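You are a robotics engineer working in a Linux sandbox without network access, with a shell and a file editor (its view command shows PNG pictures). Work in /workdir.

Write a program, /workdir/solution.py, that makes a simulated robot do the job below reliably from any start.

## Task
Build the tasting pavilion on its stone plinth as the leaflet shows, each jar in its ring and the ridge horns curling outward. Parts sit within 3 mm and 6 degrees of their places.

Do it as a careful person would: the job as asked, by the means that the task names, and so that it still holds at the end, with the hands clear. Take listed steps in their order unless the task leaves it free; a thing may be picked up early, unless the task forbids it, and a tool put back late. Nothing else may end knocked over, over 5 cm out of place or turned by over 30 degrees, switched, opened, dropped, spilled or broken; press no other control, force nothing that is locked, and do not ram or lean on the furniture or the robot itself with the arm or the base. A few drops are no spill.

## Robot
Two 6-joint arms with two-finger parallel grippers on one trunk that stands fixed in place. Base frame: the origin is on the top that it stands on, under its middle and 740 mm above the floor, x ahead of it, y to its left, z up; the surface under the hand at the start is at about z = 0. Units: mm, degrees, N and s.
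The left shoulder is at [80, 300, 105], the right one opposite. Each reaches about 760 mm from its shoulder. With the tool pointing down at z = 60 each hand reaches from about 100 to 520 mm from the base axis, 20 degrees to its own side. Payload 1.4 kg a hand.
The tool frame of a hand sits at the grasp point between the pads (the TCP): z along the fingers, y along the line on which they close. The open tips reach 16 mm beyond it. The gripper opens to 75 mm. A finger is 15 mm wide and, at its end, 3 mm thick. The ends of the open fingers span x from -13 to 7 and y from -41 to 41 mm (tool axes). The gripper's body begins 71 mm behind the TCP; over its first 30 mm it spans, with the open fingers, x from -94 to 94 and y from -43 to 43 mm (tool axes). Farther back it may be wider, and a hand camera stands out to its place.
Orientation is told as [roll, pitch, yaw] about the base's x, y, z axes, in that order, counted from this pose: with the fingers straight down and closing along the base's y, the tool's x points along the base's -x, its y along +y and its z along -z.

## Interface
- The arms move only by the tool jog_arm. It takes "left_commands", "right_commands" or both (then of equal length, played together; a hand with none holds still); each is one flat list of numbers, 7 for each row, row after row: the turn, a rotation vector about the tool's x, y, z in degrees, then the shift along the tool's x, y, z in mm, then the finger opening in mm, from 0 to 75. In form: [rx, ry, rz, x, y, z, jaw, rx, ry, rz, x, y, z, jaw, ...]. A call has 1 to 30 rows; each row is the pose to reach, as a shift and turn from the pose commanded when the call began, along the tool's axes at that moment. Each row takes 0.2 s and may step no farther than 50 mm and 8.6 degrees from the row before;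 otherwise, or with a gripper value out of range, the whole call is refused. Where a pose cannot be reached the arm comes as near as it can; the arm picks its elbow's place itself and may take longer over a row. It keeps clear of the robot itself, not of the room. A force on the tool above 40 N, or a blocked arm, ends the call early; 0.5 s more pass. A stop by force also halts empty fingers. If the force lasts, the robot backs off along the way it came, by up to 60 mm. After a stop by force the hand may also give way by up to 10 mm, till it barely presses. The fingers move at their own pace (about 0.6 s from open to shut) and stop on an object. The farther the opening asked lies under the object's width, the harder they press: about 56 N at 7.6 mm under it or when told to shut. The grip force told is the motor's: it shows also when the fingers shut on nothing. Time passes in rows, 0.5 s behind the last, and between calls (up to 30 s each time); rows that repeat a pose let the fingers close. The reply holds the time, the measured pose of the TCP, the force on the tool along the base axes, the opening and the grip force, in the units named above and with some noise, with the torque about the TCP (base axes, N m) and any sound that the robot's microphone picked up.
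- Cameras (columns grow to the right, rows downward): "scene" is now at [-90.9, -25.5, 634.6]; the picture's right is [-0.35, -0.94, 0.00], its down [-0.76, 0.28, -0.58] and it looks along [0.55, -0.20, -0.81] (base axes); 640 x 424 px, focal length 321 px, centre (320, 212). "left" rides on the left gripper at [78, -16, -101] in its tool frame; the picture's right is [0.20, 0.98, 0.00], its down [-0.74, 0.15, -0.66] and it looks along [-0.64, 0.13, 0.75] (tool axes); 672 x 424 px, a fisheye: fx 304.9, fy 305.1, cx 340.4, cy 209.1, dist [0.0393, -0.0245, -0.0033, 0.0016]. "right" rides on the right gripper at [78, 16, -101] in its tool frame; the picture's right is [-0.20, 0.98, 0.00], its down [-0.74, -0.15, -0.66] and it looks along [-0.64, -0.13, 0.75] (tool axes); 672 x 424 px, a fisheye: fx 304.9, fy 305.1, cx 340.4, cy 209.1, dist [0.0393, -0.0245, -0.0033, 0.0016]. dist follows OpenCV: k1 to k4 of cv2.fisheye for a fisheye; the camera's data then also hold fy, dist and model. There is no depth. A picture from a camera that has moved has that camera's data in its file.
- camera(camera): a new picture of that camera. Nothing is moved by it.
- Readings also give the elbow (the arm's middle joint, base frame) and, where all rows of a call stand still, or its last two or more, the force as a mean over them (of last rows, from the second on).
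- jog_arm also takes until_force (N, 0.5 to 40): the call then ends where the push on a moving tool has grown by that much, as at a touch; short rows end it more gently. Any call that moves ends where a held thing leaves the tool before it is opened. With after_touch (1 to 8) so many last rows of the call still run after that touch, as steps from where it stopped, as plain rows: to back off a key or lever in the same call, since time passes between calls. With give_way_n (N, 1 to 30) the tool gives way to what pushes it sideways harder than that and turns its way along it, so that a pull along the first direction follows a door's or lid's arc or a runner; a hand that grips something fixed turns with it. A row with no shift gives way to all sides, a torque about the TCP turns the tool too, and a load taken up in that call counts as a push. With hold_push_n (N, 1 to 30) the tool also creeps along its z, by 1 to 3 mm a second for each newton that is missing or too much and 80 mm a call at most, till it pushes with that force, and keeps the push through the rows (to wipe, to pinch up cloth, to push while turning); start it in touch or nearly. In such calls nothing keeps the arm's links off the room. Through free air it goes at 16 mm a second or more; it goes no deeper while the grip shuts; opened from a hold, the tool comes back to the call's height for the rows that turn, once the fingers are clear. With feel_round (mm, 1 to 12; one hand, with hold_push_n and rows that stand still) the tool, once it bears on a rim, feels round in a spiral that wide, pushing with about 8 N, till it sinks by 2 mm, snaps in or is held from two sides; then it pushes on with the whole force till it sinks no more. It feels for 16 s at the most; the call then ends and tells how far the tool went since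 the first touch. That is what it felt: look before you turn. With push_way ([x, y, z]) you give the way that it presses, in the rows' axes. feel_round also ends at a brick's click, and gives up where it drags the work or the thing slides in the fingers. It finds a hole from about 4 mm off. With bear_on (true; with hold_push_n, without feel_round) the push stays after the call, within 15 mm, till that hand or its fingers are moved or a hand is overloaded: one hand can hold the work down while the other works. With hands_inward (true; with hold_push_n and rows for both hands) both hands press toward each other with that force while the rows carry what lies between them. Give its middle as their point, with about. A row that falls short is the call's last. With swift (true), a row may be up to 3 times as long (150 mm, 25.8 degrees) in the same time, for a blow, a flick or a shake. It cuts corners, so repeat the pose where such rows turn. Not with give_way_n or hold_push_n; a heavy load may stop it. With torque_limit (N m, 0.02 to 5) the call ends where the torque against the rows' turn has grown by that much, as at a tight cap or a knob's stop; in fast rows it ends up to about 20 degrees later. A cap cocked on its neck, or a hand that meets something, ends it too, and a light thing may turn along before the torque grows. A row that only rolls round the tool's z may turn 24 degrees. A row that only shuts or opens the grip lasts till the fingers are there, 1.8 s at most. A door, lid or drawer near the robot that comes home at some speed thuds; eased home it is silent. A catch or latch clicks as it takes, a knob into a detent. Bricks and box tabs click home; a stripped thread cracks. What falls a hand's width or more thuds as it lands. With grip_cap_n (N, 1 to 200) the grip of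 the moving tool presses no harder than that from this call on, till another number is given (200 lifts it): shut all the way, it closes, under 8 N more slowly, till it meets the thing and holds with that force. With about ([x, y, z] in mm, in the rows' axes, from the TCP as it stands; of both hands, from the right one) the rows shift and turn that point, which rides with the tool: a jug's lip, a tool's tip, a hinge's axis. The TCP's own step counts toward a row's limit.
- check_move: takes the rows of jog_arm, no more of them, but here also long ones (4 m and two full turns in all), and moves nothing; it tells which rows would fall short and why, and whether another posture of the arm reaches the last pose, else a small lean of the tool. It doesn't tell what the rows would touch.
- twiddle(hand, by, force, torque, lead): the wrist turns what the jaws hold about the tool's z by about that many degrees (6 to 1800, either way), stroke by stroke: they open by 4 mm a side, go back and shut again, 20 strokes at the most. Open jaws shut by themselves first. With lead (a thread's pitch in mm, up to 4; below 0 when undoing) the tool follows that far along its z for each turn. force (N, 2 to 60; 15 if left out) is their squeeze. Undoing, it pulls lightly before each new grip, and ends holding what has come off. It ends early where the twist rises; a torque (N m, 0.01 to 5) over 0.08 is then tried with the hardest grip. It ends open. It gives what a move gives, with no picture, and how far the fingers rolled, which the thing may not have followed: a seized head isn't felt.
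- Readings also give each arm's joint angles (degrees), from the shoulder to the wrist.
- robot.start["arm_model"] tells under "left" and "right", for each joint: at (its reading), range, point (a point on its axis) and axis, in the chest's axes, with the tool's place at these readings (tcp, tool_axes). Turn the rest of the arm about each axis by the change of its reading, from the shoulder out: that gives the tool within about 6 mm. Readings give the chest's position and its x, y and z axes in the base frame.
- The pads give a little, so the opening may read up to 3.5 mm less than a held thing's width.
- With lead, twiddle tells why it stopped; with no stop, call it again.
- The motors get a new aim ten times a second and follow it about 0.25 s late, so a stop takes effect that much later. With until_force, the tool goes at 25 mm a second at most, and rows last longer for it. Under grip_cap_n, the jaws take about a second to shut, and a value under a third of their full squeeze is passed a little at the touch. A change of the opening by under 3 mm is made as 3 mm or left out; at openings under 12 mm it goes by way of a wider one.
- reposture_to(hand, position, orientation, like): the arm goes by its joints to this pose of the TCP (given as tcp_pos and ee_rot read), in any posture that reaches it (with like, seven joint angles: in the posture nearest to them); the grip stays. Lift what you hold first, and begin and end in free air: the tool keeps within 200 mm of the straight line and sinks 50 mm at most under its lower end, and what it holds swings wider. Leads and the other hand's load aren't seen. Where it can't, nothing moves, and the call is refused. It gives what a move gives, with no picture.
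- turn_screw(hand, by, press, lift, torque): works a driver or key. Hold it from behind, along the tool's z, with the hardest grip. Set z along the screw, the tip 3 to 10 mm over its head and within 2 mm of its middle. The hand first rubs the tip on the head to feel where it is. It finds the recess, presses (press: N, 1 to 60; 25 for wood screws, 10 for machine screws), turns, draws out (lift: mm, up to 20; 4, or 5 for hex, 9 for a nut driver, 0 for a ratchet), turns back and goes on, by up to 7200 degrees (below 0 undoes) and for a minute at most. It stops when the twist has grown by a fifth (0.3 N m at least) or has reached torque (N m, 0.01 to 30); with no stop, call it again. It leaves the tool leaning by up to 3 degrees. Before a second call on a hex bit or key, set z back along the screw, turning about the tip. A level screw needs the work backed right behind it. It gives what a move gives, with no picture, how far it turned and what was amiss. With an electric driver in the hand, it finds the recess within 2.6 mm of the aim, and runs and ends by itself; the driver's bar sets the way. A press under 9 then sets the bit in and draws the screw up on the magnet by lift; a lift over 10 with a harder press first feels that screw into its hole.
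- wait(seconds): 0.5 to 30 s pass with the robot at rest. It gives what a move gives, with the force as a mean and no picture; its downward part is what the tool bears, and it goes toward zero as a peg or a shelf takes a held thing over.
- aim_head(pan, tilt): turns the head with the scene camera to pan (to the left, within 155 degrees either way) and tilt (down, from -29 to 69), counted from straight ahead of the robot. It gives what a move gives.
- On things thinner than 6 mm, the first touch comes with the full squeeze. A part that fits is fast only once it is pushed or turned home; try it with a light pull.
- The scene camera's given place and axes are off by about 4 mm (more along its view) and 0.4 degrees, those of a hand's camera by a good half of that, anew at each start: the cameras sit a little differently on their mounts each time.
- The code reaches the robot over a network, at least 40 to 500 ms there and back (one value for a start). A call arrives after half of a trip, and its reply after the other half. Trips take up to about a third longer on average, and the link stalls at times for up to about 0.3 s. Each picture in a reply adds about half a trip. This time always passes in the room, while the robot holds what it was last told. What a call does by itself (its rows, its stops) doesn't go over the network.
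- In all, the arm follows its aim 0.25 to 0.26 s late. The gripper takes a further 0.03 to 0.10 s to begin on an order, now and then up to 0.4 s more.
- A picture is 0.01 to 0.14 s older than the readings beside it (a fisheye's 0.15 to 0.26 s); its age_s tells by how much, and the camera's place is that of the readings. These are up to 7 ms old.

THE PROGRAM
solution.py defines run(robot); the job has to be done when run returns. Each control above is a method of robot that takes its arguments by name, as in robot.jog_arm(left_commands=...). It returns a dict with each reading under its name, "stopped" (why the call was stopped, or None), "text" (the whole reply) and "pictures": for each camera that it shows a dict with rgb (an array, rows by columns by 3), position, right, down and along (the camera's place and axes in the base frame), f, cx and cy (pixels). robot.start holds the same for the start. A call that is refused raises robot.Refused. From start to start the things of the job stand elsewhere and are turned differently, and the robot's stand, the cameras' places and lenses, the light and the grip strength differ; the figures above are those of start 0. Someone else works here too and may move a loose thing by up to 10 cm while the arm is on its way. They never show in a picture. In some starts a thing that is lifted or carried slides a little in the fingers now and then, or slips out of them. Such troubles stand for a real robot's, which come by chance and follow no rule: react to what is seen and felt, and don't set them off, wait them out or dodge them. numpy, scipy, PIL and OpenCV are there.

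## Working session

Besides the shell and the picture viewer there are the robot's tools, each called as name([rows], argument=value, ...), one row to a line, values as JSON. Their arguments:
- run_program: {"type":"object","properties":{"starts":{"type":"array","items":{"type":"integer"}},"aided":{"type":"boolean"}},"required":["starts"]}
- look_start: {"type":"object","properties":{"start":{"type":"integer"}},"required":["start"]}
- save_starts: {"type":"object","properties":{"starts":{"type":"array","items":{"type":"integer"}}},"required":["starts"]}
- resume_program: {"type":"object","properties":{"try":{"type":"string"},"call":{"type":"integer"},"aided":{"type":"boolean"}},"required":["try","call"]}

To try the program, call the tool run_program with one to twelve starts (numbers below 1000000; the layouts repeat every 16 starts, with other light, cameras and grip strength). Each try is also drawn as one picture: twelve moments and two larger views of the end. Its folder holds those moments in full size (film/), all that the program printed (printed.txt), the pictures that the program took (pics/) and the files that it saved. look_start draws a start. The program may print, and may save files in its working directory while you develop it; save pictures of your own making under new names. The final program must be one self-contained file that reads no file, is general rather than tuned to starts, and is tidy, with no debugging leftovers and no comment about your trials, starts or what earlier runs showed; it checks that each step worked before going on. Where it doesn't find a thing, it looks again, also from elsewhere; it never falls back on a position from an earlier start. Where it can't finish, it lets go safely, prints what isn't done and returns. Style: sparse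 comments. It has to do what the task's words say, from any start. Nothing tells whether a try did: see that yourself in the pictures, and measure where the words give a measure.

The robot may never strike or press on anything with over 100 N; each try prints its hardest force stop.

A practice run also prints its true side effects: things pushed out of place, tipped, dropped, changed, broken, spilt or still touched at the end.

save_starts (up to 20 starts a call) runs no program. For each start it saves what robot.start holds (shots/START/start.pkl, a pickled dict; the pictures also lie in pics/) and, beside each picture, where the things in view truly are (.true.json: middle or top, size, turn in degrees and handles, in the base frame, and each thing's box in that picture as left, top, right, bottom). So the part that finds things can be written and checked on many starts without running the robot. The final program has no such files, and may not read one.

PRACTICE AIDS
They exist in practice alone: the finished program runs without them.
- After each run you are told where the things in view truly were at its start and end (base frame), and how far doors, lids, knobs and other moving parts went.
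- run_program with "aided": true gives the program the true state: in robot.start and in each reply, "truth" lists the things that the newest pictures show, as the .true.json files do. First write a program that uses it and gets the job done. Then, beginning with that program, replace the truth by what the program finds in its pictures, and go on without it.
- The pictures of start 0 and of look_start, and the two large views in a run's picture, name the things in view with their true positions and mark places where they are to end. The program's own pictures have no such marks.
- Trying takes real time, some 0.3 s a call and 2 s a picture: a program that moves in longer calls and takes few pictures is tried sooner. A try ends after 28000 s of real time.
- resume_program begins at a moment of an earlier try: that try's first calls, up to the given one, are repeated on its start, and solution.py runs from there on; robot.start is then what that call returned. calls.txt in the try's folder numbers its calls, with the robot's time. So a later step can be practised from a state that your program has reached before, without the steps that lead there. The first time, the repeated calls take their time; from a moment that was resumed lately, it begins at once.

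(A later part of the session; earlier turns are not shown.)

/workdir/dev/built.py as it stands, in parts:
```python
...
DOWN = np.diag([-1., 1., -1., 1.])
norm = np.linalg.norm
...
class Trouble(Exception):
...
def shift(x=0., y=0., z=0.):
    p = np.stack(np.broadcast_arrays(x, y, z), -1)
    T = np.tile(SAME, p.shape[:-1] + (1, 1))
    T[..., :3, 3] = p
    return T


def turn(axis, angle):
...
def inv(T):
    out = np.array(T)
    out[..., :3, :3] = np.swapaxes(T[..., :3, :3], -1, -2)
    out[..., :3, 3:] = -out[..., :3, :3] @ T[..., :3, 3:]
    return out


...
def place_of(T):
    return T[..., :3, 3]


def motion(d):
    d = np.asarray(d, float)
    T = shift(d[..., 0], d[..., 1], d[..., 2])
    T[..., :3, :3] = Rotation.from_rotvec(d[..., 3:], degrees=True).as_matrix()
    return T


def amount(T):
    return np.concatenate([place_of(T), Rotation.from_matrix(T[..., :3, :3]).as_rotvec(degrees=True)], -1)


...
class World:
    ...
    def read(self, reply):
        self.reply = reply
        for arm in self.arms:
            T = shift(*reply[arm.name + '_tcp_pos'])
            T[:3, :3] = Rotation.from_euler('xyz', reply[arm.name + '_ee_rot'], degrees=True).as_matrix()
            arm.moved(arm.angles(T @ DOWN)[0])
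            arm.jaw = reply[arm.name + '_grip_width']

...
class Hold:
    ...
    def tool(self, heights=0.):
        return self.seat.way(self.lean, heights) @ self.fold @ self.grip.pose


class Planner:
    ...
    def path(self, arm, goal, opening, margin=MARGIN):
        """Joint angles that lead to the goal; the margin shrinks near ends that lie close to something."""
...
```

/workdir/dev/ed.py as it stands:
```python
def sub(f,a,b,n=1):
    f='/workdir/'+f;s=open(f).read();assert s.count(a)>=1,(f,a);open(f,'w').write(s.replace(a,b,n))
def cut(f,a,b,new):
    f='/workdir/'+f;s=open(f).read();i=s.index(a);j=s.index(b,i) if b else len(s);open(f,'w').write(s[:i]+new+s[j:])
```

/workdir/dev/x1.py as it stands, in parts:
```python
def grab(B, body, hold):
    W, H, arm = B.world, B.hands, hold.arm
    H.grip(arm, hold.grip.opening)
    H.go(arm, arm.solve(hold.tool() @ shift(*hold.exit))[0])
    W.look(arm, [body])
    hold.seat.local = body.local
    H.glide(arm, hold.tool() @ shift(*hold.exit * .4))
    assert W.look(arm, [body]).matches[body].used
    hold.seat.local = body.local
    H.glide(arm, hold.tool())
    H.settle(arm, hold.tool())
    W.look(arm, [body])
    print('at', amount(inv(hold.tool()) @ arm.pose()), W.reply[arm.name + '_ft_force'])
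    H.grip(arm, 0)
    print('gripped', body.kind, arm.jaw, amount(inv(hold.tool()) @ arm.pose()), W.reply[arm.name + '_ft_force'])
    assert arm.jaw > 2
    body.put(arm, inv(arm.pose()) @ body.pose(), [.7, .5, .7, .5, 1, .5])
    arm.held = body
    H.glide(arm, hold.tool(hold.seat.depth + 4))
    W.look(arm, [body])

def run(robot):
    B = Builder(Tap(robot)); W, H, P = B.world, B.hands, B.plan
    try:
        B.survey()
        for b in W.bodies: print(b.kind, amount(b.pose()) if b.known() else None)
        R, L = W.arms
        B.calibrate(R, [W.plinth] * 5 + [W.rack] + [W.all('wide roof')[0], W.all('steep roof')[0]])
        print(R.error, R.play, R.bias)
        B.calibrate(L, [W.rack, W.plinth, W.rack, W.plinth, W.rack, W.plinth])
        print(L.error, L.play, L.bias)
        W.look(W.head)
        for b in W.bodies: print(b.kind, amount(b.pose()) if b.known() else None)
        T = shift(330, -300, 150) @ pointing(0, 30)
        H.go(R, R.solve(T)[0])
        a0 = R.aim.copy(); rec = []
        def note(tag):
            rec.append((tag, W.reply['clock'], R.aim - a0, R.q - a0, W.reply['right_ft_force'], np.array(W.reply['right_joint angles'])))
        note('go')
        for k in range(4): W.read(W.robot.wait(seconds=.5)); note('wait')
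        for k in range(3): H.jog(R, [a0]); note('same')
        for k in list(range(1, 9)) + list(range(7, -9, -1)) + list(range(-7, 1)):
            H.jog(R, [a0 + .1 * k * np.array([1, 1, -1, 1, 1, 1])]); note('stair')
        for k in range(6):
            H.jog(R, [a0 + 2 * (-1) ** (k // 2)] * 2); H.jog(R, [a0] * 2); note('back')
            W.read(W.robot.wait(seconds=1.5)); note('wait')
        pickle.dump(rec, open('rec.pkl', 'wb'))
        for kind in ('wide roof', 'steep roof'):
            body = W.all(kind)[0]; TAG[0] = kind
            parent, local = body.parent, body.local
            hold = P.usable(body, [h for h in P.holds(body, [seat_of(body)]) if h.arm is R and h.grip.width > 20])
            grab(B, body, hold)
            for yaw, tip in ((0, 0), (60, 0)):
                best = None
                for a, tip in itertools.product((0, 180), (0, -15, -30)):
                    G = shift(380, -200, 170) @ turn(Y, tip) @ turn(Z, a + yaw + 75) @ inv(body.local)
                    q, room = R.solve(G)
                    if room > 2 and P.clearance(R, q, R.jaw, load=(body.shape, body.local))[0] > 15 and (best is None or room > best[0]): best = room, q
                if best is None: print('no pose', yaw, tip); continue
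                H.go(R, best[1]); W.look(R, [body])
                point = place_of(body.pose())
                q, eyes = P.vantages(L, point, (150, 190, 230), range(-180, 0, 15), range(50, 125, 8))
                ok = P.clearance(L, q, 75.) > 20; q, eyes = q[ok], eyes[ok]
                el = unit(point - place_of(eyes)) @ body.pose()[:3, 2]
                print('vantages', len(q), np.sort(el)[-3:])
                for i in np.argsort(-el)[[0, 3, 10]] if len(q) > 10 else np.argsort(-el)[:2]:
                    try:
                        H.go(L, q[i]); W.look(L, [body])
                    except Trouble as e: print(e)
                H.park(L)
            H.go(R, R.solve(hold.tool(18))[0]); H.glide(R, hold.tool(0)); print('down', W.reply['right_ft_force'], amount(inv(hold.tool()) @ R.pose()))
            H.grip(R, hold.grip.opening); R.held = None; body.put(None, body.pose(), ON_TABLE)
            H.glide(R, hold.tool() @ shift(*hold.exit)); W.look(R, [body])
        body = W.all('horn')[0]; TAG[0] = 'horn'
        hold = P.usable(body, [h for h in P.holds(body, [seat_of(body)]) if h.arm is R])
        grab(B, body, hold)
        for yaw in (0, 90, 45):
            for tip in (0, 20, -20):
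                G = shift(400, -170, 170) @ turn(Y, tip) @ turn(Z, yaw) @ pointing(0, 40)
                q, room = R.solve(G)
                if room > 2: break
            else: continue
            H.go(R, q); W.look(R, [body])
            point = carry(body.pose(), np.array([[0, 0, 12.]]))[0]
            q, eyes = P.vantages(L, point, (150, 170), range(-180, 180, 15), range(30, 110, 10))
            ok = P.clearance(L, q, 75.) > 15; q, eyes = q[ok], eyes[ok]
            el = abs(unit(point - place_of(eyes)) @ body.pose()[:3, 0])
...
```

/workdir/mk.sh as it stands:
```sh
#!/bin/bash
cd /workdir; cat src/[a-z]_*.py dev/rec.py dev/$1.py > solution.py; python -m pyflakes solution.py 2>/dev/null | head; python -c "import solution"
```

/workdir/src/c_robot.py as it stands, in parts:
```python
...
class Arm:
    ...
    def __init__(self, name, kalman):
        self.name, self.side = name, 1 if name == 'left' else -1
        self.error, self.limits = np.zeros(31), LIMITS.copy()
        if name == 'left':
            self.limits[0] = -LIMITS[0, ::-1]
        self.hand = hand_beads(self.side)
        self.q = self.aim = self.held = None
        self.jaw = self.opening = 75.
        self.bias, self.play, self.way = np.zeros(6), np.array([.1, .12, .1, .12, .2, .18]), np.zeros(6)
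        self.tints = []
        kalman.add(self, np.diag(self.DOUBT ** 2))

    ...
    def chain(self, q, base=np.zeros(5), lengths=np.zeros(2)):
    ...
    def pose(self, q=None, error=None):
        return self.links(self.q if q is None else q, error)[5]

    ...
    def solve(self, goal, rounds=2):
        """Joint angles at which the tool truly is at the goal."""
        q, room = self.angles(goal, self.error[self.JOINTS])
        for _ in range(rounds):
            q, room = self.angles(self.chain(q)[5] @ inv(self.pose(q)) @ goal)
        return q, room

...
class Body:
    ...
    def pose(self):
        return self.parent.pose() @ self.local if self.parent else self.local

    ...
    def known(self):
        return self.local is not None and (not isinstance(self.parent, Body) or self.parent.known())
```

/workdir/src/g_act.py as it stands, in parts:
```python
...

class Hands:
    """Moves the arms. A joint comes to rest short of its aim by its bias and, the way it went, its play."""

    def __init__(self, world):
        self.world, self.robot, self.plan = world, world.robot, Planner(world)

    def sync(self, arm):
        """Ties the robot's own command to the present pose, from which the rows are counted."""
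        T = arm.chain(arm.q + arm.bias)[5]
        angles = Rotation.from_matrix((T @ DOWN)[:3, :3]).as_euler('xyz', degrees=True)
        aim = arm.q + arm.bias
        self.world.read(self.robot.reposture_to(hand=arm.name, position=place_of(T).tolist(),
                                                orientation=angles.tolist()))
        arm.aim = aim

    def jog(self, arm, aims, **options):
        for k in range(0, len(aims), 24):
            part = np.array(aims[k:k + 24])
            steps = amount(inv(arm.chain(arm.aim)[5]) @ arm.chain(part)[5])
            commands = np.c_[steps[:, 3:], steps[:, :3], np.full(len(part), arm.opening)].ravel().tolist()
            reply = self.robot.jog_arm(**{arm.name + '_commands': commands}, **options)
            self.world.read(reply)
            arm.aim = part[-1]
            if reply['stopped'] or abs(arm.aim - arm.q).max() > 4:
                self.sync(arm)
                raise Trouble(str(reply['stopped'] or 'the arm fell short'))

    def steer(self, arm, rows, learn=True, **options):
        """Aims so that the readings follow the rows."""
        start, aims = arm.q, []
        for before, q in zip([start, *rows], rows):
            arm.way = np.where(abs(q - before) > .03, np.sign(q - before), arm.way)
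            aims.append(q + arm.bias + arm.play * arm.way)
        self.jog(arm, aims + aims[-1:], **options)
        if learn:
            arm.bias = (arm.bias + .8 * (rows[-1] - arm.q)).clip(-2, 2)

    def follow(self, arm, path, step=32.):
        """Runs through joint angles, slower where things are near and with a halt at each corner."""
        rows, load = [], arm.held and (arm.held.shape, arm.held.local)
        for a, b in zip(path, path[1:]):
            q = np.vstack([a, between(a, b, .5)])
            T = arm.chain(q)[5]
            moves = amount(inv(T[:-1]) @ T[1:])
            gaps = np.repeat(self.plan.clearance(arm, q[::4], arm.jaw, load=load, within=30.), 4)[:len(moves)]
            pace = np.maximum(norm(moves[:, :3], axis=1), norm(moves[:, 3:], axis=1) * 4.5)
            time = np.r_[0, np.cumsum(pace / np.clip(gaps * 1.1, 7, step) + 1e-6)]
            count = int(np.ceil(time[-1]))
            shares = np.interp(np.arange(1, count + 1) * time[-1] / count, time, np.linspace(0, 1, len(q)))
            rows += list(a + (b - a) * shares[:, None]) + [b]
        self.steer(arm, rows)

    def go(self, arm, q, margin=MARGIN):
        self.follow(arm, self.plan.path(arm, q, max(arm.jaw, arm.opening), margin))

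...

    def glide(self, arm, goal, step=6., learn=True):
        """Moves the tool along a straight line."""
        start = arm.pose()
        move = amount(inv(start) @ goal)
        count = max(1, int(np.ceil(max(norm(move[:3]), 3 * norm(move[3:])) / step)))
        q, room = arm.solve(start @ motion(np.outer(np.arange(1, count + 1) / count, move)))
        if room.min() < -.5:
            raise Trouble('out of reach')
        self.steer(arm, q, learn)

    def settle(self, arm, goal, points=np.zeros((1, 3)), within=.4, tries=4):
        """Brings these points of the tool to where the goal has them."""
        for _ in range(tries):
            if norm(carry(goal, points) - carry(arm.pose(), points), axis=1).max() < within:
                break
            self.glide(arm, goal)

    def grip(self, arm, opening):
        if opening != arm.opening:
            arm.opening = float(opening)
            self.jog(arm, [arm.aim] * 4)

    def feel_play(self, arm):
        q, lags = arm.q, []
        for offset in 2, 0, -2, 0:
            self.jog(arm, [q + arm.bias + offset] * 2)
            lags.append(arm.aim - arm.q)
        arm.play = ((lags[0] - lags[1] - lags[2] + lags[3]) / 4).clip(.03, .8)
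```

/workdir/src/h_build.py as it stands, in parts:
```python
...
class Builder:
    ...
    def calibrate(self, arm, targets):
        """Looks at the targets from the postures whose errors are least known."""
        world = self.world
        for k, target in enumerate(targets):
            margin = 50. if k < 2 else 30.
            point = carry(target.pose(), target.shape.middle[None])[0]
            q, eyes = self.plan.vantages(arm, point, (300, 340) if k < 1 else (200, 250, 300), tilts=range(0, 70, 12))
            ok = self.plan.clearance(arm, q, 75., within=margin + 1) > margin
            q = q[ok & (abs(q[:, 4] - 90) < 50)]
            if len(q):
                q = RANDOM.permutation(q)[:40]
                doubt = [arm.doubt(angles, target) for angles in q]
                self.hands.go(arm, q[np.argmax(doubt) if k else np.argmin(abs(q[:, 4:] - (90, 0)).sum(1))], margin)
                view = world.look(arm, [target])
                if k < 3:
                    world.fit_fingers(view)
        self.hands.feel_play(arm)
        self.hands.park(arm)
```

View /workdir/v/a.png

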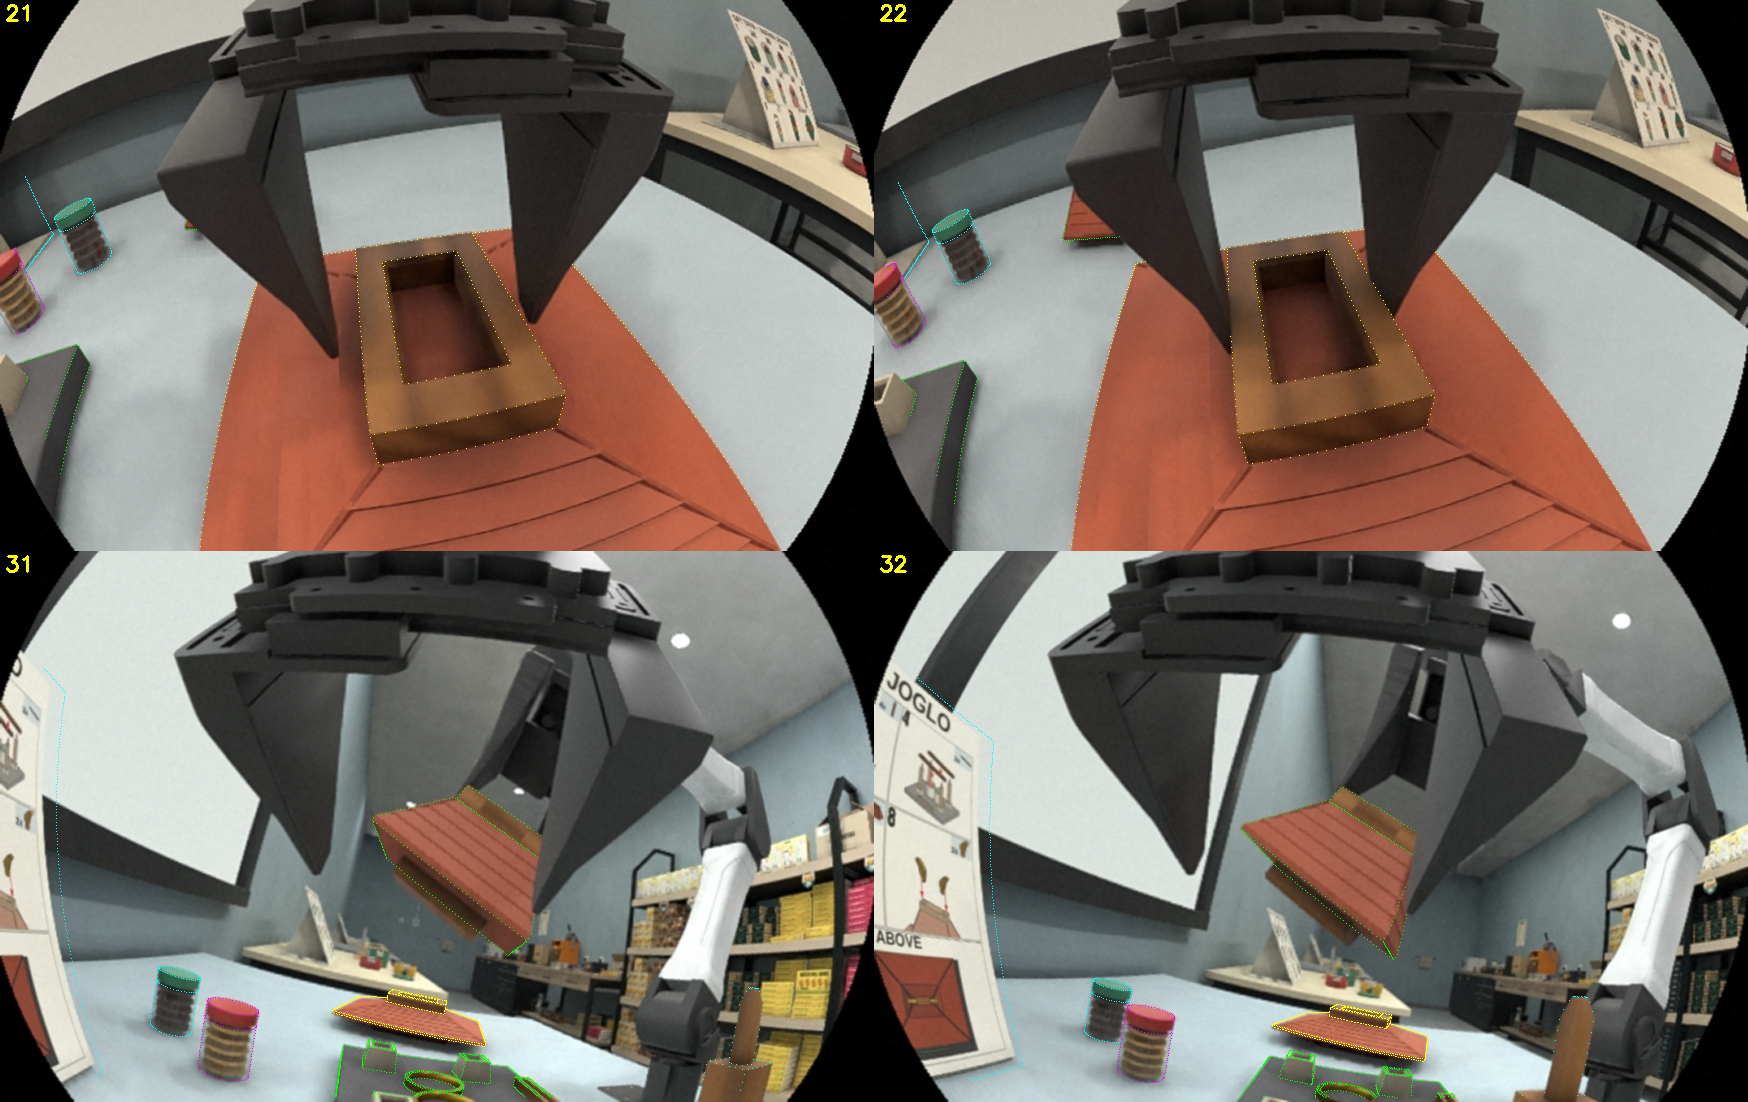

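run_program(starts=[0,2,10], aided=true)

```text
start 0: the program ran to its end; ended at 381 s after 195 calls; force stops 0; side effects: none; picture: runs/009_start0/film.png
truly, at the start (base frame, mm): teak post middle [294.0, 128.0, 79.0], turned -90.0 degrees; teak post middle [295.0, 68.0, 79.0], turned -90.0 degrees; teak post middle [295.0, 8.0, 79.0], turned -90.0 degrees; teak post middle [295.0, -52.0, 79.0], turned -90.0 degrees; jam tasting jar middle [503.0, -306.0, 32.0], turned 1.0 degrees; choco tasting jar middle [581.0, -364.0, 32.0], turned -53.0 degrees; long beam middle [403.0, 8.0, 6.0], turned -90.0 degrees; long beam middle [149.0, 156.0, 6.0], turned 92.0 degrees; short beam middle [479.0, 34.0, 6.0], turned 86.0 degrees; short beam middle [400.0, -119.0, 6.0], turned 5.0 degrees; wide roof middle [297.0, -621.0, 31.0], turned 168.0 degrees; steep roof middle [562.0, -542.0, 37.0], turned 64.0 degrees; ridge horn middle [245.0, -13.0, 27.0], turned -90.0 degrees; ridge horn middle [245.0, -68.0, 27.0], turned -90.0 degrees; tasting sign middle [242.0, 98.0, 35.0], turned -90.0 degrees; stone plinth middle [307.0, -300.0, 21.0], turned -90.0 degrees
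truly, at the end (base frame, mm): teak post middle [294.0, 128.0, 79.0], turned -90.0 degrees; teak post middle [295.0, 68.0, 79.0], turned -90.0 degrees; teak post middle [295.0, 8.0, 79.0], turned -90.0 degrees; teak post middle [295.0, -52.0, 79.0], turned -90.0 degrees; jam tasting jar middle [503.0, -306.0, 32.0], turned 1.0 degrees; choco tasting jar middle [581.0, -364.0, 32.0], turned -53.0 degrees; long beam middle [403.0, 8.0, 6.0], turned -90.0 degrees; long beam middle [149.0, 156.0, 6.0], turned 92.0 degrees; short beam middle [479.0, 34.0, 6.0], turned 86.0 degrees; short beam middle [400.0, -119.0, 6.0], turned 5.0 degrees; wide roof middle [297.0, -621.0, 31.0], turned 168.0 degrees; steep roof middle [562.0, -542.0, 37.0], turned 64.0 degrees; ridge horn middle [245.0, -13.0, 27.0], turned -90.0 degrees; ridge horn middle [245.0, -68.0, 27.0], turned -90.0 degrees; tasting sign middle [242.0, 98.0, 35.0], turned -90.0 degrees; stone plinth middle [307.0, -300.0, 21.0], turned -90.0 degrees
slow q [ 0.09  0.32 -0.44  0.47  0.13  0.  ] [0.06 0.05 0.1  0.1  0.11 0.05] xyz [-0.16  0.04  0.34] [0.29 0.31 0.37] late [0. 0. 0.]
mid q [ 0.14  0.28 -0.32  0.42  0.15  0.04] [0.09 0.07 0.1  0.07 0.11 0.09] xyz [-0.3   0.24 -0.14] [0.36 0.33 0.41] late [0. 0. 0.]
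fast q [ 0.05  0.29 -0.23  0.35  0.08 -0.02] [0.06 0.1  0.09 0.09 0.08 0.06] xyz [-0.17  0.   -0.58] [0.42 0.21 0.28] late [0.   0.04 0.  ]
side q [ 0.15  0.19 -0.21  0.26  0.37  0.23] [0.23 0.14 0.21 0.19 0.3  0.18] xyz [-0.13 -0.17 -0.03] [0.28 0.43 0.46] late [0.   0.03 0.  ]
dither q [-0.01  0.08 -0.01  0.02 -0.   -0.06] [0.06 0.07 0.12 0.1  0.1  0.09] xyz [ 0.11 -0.08 -0.37] [0.25 0.27 0.36] late [0. 0. 0.]
dither2 q [-0.02  0.03  0.09 -0.08  0.03 -0.02] [0.07 0.09 0.1  0.1  0.14 0.07] xyz [ 0.17 -0.21 -0.51] [0.34 0.28 0.42] late [0. 0. 0.]
direct q [-0.11 -0.06  0.13 -0.16 -0.2  -0.02] [0.12 0.19 0.27 0.21 0.12 0.12] xyz [ 0.21  0.04 -0.19] [0.9  0.43 0.97] late [0.03 0.   0.  ]
descent q [-0.01 -0.31  1.08 -0.81 -0.01 -0.01] [0.07 0.1  0.17 0.1  0.06 0.04] xyz [ 0.06 -0.04  0.33] [0.3  0.24 0.57] late [0.3  0.24 0.57]

start 2: the program ran to its end; ended at 383 s after 195 calls; force stops 0; side effects: none; picture: runs/009_start2/film.png
truly, at the start (base frame, mm): teak post middle [271.0, 175.0, 79.0], turned -89.0 degrees; teak post middle [272.0, 115.0, 79.0], turned -89.0 degrees; teak post middle [273.0, 55.0, 79.0], turned -89.0 degrees; teak post middle [274.0, -5.0, 79.0], turned -89.0 degrees; jam tasting jar middle [570.0, -485.0, 32.0], turned -7.0 degrees; choco tasting jar middle [471.0, -301.0, 32.0], turned -52.0 degrees; long beam middle [346.0, 78.0, 6.0], turned -73.0 degrees; long beam middle [416.0, 82.0, 6.0], turned -89.0 degrees; short beam middle [161.0, -87.0, 6.0], turned -82.0 degrees; short beam middle [358.0, 282.0, 6.0], turned 142.0 degrees; wide roof middle [389.0, -554.0, 31.0], turned 178.0 degrees; steep roof middle [620.0, -349.0, 37.0], turned -52.0 degrees; ridge horn middle [223.0, 34.0, 27.0], turned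 -89.0 degrees; ridge horn middle [224.0, -21.0, 27.0], turned -89.0 degrees; tasting sign middle [219.0, 144.0, 35.0], turned -89.0 degrees; stone plinth middle [307.0, -200.0, 21.0], turned -90.0 degrees
truly, at the end (base frame, mm): teak post middle [271.0, 175.0, 79.0], turned -89.0 degrees; teak post middle [272.0, 115.0, 79.0], turned -89.0 degrees; teak post middle [273.0, 55.0, 79.0], turned -89.0 degrees; teak post middle [274.0, -5.0, 79.0], turned -89.0 degrees; jam tasting jar middle [570.0, -485.0, 32.0], turned -7.0 degrees; choco tasting jar middle [471.0, -301.0, 32.0], turned -52.0 degrees; long beam middle [346.0, 78.0, 6.0], turned -73.0 degrees; long beam middle [416.0, 82.0, 6.0], turned -89.0 degrees; short beam middle [161.0, -87.0, 6.0], turned -82.0 degrees; short beam middle [358.0, 282.0, 6.0], turned 142.0 degrees; wide roof middle [389.0, -554.0, 31.0], turned 178.0 degrees; steep roof middle [620.0, -349.0, 37.0], turned -52.0 degrees; ridge horn middle [223.0, 34.0, 27.0], turned -89.0 degrees; ridge horn middle [224.0, -21.0, 27.0], turned -89.0 degrees; tasting sign middle [219.0, 144.0, 35.0], turned -89.0 degrees; stone plinth middle [307.0, -200.0, 21.0], turned -90.0 degrees
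slow q [-0.01  0.2  -0.24  0.32 -0.01 -0.13] [0.11 0.08 0.13 0.1  0.13 0.1 ] xyz [-0.25 -0.13 -0.06] [0.33 0.51 0.44] late [0.03 0.   0.  ]
mid q [ 0.07  0.22 -0.21  0.28  0.01 -0.07] [0.11 0.08 0.12 0.1  0.16 0.11] xyz [-0.14  0.26 -0.26] [0.29 0.45 0.44] late [0. 0. 0.]
fast q [-0.04  0.18  0.02  0.16 -0.08 -0.19] [0.11 0.09 0.17 0.08 0.12 0.1 ] xyz [-0.26 -0.11 -1.27] [0.39 0.62 0.61] late [0. 0. 0.]
side q [ 0.13  0.3  -0.25  0.28  0.37  0.24] [0.19 0.1  0.12 0.12 0.26 0.18] xyz [ 0.13 -0.29 -0.35] [0.34 0.37 0.35] late [0. 0. 0.]
dither q [ 0.01  0.09 -0.01 -0.02 -0.   -0.08] [0.13 0.09 0.13 0.13 0.16 0.14] xyz [ 0.27 -0.01 -0.32] [0.44 0.44 0.43] late [0. 0. 0.]
dither2 q [-0.09  0.03  0.11 -0.1  -0.09 -0.07] [0.12 0.12 0.17 0.13 0.18 0.1 ] xyz [ 0.18 -0.24 -0.61] [0.46 0.29 0.47] late [0. 0. 0.]
direct q [-0.02 -0.02  0.09 -0.1  -0.03 -0.05] [0.15 0.19 0.23 0.2  0.17 0.16] xyz [ 0.14 -0.08 -0.25] [0.78 0.45 0.67] late [0. 0. 0.]
descent q [ 0.02 -0.37  1.17 -0.83 -0.    0.02] [0.07 0.11 0.18 0.15 0.05 0.05] xyz [-0.15  0.13  0.12] [0.51 0.3  0.54] late [0.51 0.3  0.54]

start 10: the program ran to its end; ended at 427 s after 195 calls; force stops 0; side effects: none; picture: runs/009_start10/film.png
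truly, at the start (base frame, mm): teak post middle [290.0, 265.0, 79.0], turned -92.0 degrees; teak post middle [287.0, 205.0, 79.0], turned -92.0 degrees; teak post middle [285.0, 145.0, 79.0], turned -92.0 degrees; teak post middle [283.0, 85.0, 79.0], turned -92.0 degrees; jam tasting jar middle [469.0, -354.0, 32.0], turned 39.0 degrees; choco tasting jar middle [602.0, -529.0, 32.0], turned -80.0 degrees; long beam middle [350.0, 228.0, 6.0], turned -92.0 degrees; long beam middle [408.0, 194.0, 6.0], turned 94.0 degrees; short beam middle [454.0, 159.0, 6.0], turned -92.0 degrees; short beam middle [516.0, 66.0, 6.0], turned 105.0 degrees; wide roof middle [268.0, -465.0, 31.0], turned -3.0 degrees; steep roof middle [521.0, -248.0, 37.0], turned -109.0 degrees; ridge horn middle [235.0, 126.0, 27.0], turned -92.0 degrees; ridge horn middle [233.0, 71.0, 27.0], turned -92.0 degrees; tasting sign middle [236.0, 236.0, 35.0], turned -92.0 degrees; stone plinth middle [307.0, -150.0, 21.0], turned -90.0 degrees
truly, at the end (base frame, mm): teak post middle [290.0, 265.0, 79.0], turned -92.0 degrees; teak post middle [287.0, 205.0, 79.0], turned -92.0 degrees; teak post middle [285.0, 145.0, 79.0], turned -92.0 degrees; teak post middle [283.0, 85.0, 79.0], turned -92.0 degrees; jam tasting jar middle [469.0, -354.0, 32.0], turned 39.0 degrees; choco tasting jar middle [602.0, -529.0, 32.0], turned -80.0 degrees; long beam middle [350.0, 228.0, 6.0], turned -92.0 degrees; long beam middle [408.0, 194.0, 6.0], turned 94.0 degrees; short beam middle [454.0, 159.0, 6.0], turned -92.0 degrees; short beam middle [516.0, 66.0, 6.0], turned 105.0 degrees; wide roof middle [268.0, -465.0, 31.0], turned -3.0 degrees; steep roof middle [521.0, -248.0, 37.0], turned -109.0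 degrees; ridge horn middle [235.0, 126.0, 27.0], turned -92.0 degrees; ridge horn middle [233.0, 71.0, 27.0], turned -92.0 degrees; tasting sign middle [236.0, 236.0, 35.0], turned -92.0 degrees; parts holder middle [261.0, 175.0, 15.0], turned -92.0 degrees
slow q [-0.21  0.13 -0.17  0.24 -0.35 -0.18] [0.11 0.08 0.11 0.09 0.15 0.09] xyz [-0.29 -0.1  -0.01] [0.33 0.41 0.31] late [0.03 0.   0.  ]
mid q [-0.16  0.08 -0.14  0.24 -0.31 -0.11] [0.1  0.06 0.12 0.07 0.19 0.13] xyz [-0.42  0.05 -0.02] [0.24 0.22 0.4 ] late [0.03 0.   0.  ]
fast q [-0.2   0.13 -0.02  0.1  -0.29 -0.15] [0.09 0.09 0.11 0.06 0.15 0.13] xyz [-0.06 -0.2  -0.65] [0.34 0.41 0.41] late [0. 0. 0.]
side q [ 0.13  0.2  -0.22  0.25  0.38  0.27] [0.16 0.1  0.13 0.1  0.24 0.1 ] xyz [-0.03 -0.28 -0.02] [0.26 0.38 0.35] late [0.06 0.03 0.  ]
dither q [-0.06  0.13 -0.07  0.05 -0.04 -0.05] [0.13 0.08 0.11 0.08 0.16 0.13] xyz [ 0.23 -0.21 -0.24] [0.25 0.33 0.35] late [0. 0. 0.]
dither2 q [-0.11  0.06  0.03 -0.08 -0.1  -0.05] [0.13 0.07 0.09 0.11 0.15 0.17] xyz [ 0.36 -0.29 -0.26] [0.29 0.47 0.37] late [0. 0. 0.]
direct q [-0.01 -0.09  0.09 -0.07 -0.01 -0.01] [0.14 0.18 0.27 0.25 0.16 0.15] xyz [-0.13 -0.04 -0.03] [0.87 0.43 0.81] late [0.   0.   0.03]
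descent q [-0.03 -0.3   1.09 -0.79 -0.02 -0.02] [0.11 0.08 0.12 0.13 0.08 0.09] xyz [-0.   -0.11  0.17] [0.23 0.41 0.29] late [0.23 0.41 0.29]
```

```bash
cd /workdir/dev && python - <<'E'
from ed import *
sub('src/c_robot.py',"""        self.bias, self.play, self.way = np.zeros(6), np.array([.1, .12, .1, .12, .2, .18]), np.zeros(6)
""","")
f='src/g_act.py'
cut(f,"class Hands:","    def follow(",'''class Hands:
    def __init__(self, world):
        self.world, self.robot, self.plan = world, world.robot, Planner(world)

    def sync(self, arm):
        """Ties the robot's own command to the present pose, from which the rows are counted."""
        arm.aim, T = arm.q, arm.chain(arm.q)[5]
        angles = Rotation.from_matrix((T @ DOWN)[:3, :3]).as_euler('xyz', degrees=True)
        self.world.read(self.robot.reposture_to(hand=arm.name, position=place_of(T).tolist(),
                                                orientation=angles.tolist()))

    @staticmethod
    def commands(arm, start, rows):
        steps = amount(inv(arm.chain(start)[5]) @ arm.chain(rows)[5])
        rows = np.c_[steps[:, 3:], steps[:, :3], np.full(len(rows), arm.opening)]
        return {arm.name + '_commands': rows.ravel().tolist()}

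    def jog(self, arm, rows, **options):
        for k in range(0, len(rows), 24):
            part = np.array(rows[k:k + 24])
            reply = self.robot.jog_arm(**self.commands(arm, arm.aim, part), **options)
            self.world.read(reply)
            arm.aim = part[-1]
            if reply['stopped'] or abs(arm.aim - arm.q).max() > 5:
                print(reply['text'], arm.aim, arm.q)
                self.sync(arm)
                raise Trouble(str(reply['stopped'] or 'the arm fell short'))

''')
sub(f,"for a, b in zip(path, path[1:]):","for a, b in zip([arm.aim] + path[1:], path[1:]):")
sub(f,"        self.steer(arm, rows)\n","        self.jog(arm, rows)\n")
cut(f,"    def glide(","    def grip(",'''    def glide(self, arm, *goals, step=5., **options):
        """Moves the tool along straight lines."""
        poses = [arm.pose(arm.aim)]
        for goal in goals:
            move = amount(inv(poses[-1]) @ goal)
            count = max(1, int(np.ceil(max(norm(move[:3]), 3 * norm(move[3:])) / step)))
            poses += list(poses[-1] @ motion(np.outer(np.arange(1, count + 1) / count, move)))
        q, room = arm.solve(np.array(poses[1:] + poses[-1:]))
        if room.min() < -.5:
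            raise Trouble('out of reach')
        self.jog(arm, q, **options)

''')
cut(f,"    def feel_play(",None,"\n")
sub('src/h_build.py',"        self.hands.feel_play(arm)\n","")
f='dev/x1.py'
cut(f,"        T = shift(330, -300, 150)","        for kind in (","")
sub(f,", R.play, R.bias","");sub(f,", L.play, L.bias","")
sub(f,"    H.settle(arm, hold.tool())\n","")
sub(f,"('wide roof', 'steep roof'):","('wide roof',):")
sub(f,"((0, 0), (60, 0))","((0, 0), (-50, 0))")
sub(f,"itertools.product((0, 180), (0, -15, -30))","itertools.product((0, 180), (0, -15, -30))")
sub(f,"shift(380, -200, 170) @ turn(Y, tip)","shift(340, -130, 215) @ turn(X, 22) @ turn(Y, tip)")
sub(f,"(150, 190, 230)","(170, 210, 250, 290)")
sub(f,"range(50, 125, 8)","range(30, 125, 8)")
sub(f,"                    try:\n                        H.go(L, q[i])","                    try:\n                        print(W.robot.check_move(**H.commands(L, L.aim, q[i:i + 1]))['text'][:400])\n                        H.go(L, q[i])")
sub(f,"G = shift(400, -170, 170) @ turn(Y, tip) @ turn(Z, yaw)","G = shift(340, -130, 220) @ turn(Y, tip) @ turn(Z, yaw)")
sub(f,"        for b in W.bodies: print(b.kind, amount(b.pose()) if b.known() else None)\n","",2)
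E
cd ..; ./mk.sh x1
```

```text
(no output)
```

run_program(starts=[0])

```text
start 0: the program ran to its end; ended at 297 s after 126 calls; force stops 0; side effects: joglo horn2 is still touched; picture: runs/010_start0/film.png
truly, at the start (base frame, mm): teak post middle [294.0, 128.0, 79.0], turned -90.0 degrees; teak post middle [295.0, 68.0, 79.0], turned -90.0 degrees; teak post middle [295.0, 8.0, 79.0], turned -90.0 degrees; teak post middle [295.0, -52.0, 79.0], turned -90.0 degrees; jam tasting jar middle [503.0, -306.0, 32.0], turned 1.0 degrees; choco tasting jar middle [581.0, -364.0, 32.0], turned -53.0 degrees; long beam middle [403.0, 8.0, 6.0], turned -90.0 degrees; long beam middle [149.0, 156.0, 6.0], turned 92.0 degrees; short beam middle [479.0, 34.0, 6.0], turned 86.0 degrees; short beam middle [400.0, -119.0, 6.0], turned 5.0 degrees; wide roof middle [297.0, -621.0, 31.0], turned 168.0 degrees; steep roof middle [562.0, -542.0, 37.0], turned 64.0 degrees; ridge horn middle [245.0, -13.0, 27.0], turned -90.0 degrees; ridge horn middle [245.0, -68.0, 27.0], turned -90.0 degrees; tasting sign middle [242.0, 98.0, 35.0], turned -90.0 degrees; stone plinth middle [307.0, -300.0, 21.0], turned -90.0 degrees
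truly, at the end (base frame, mm): teak post middle [294.0, 128.0, 79.0], turned -90.0 degrees; teak post middle [294.0, 68.0, 79.0], turned -90.0 degrees; teak post middle [295.0, 8.0, 79.0], turned -90.0 degrees; teak post middle [295.0, -52.0, 79.0], turned -90.0 degrees; jam tasting jar middle [503.0, -306.0, 32.0], turned 1.0 degrees; choco tasting jar middle [581.0, -364.0, 32.0], turned -53.0 degrees; long beam middle [403.0, 8.0, 6.0], turned -90.0 degrees; long beam middle [149.0, 156.0, 6.0], turned 92.0 degrees; short beam middle [479.0, 34.0, 6.0], turned 86.0 degrees; short beam middle [400.0, -119.0, 6.0], turned 5.0 degrees; wide roof middle [298.0, -617.0, 31.0], turned 168.0 degrees; steep roof middle [562.0, -542.0, 37.0], turned 64.0 degrees; ridge horn middle [245.0, -13.0, 27.0], turned -90.0 degrees; ridge horn middle [338.0, -125.0, 202.0], turned -135.0 degrees; tasting sign middle [241.0, 97.0, 35.0], turned -90.0 degrees; stone plinth middle [307.0, -300.0, 21.0], turned -90.0 degrees
,0.35,1.2) sign!(55,0.75,0.37,2.7)
  look 15 n36 left 0.2s plin(880,0.71,0.94,1.1)
  look 16 n39 left 0.2s rack(410,0.74,0.97,0.9)
  look 17 n41 left 0.2s plin(831,0.68,0.93,1.7)
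[ 0.28  0.26 -0.21 -0.03 -0.24  2.04  0.03  0.07  0.34  6.01 -4.86 -0.27  0.29 -0.69  0.02  0.05  0.66  0.48  0.15 -1.29  1.63  1.12 -0.17  0.17 -0.04 -0.    0.   -0.   -0.    0.   -0.  ]
  look 18 n44 scene 0.3s 
  look 19 n47 right 0.1s wide(326,0.76,0.97,0.6)
  look 20 n49 right 0.1s wide(344,0.74,0.96,1.5)
  look 21 n51 right 0.1s wide(350,0.76,0.96,1.0)
at [-0.52 -0.77 -3.69  0.09 -0.38  0.12] [0.3, -0.2, 0.8]
gripped wide roof 49.5 [-0.5  -0.94 -3.54  0.27 -0.25  0.05] [-0.1, -1.6, 2.0]
  look 22 n54 right 0.1s wide(337,0.76,0.94,1.7)
  look 23 n56 right 0.1s wide(337,0.73,0.95,0.5)
vantages 16 [0.36 0.39 0.39]
left hand would fall short: row 1 (row 1: joint 4 at its end (1 is at the shoulder); short by 569.0 mm and 143.0 degrees; another posture of the arm reaches the last pose)
  look 24 n60 left 0.2s wide!(190,0.74,0.43,2.4)
every row is in reach
  look 25 n63 left 0.2s wide!(208,0.69,0.39,2.4)
every row is in reach
  look 26 n66 left 0.2s wide(253,0.73,0.76,1.4)
  look 27 n70 right 0.1s wide(338,0.74,0.97,0.4)
vantages 20 [0.27 0.35 0.39]
left hand would fall short: row 1 (row 1: joint 4 at its end (1 is at the shoulder); short by 571.0 mm and 142.0 degrees; another posture of the arm reaches the last pose)
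  look 28 n74 left 0.2s wide!(187,0.74,0.45,2.5)
every row is in reach
  look 29 n77 left 0.2s wide(178,0.67,0.55,2.3)
every row is in reach
  look 30 n80 left 0.2s wide(236,0.76,0.98,0.7)
down [1.2, -0.7, 3.5] [ 0.5   1.94 -3.68 -0.31  0.31 -0.1 ]
  look 31 n87 right 0.2s wide(330,0.75,0.97,3.7)
  look 32 n90 right 0.2s horn(35,0.69,0.74,2.4)
  look 33 n92 right 0.2s horn(39,0.73,0.66,1.7)
  look 34 n94 right 0.2s horn(42,0.74,0.68,1.0) horn!(30,0.77,0.49,0.9)
at [-1.43 -0.12 -1.37  0.03 -0.31 -0.23] [-0.7, -0.5, 0.7]
gripped horn 7.0 [-1.26  0.07 -1.36  0.02 -0.28 -0.2 ] [-0.7, -1.2, 0.1]
  look 35 n97 right 0.2s horn(43,0.66,0.92,0.8)
  look 36 n100 right 0.2s horn(46,0.69,0.61,1.1)
  look 37 n103 left 0.2s horn!(43,0.67,0.40,1.7)
  look 38 n105 left 0.2s horn!(43,0.67,0.40,1.7)
  look 39 n109 right 0.2s horn(46,0.65,0.85,0.7)
  look 40 n112 left 0.1s horn(39,0.70,0.65,1.6)
  look 41 n115 left 0.2s horn!(47,0.68,0.41,2.2)
  look 42 n119 right 0.2s horn(47,0.71,0.70,0.7)
  look 43 n122 left 0.1s horn(44,0.73,0.53,3.2)
  look 44 n124 left 0.2s horn(51,0.70,0.90,3.4)
```

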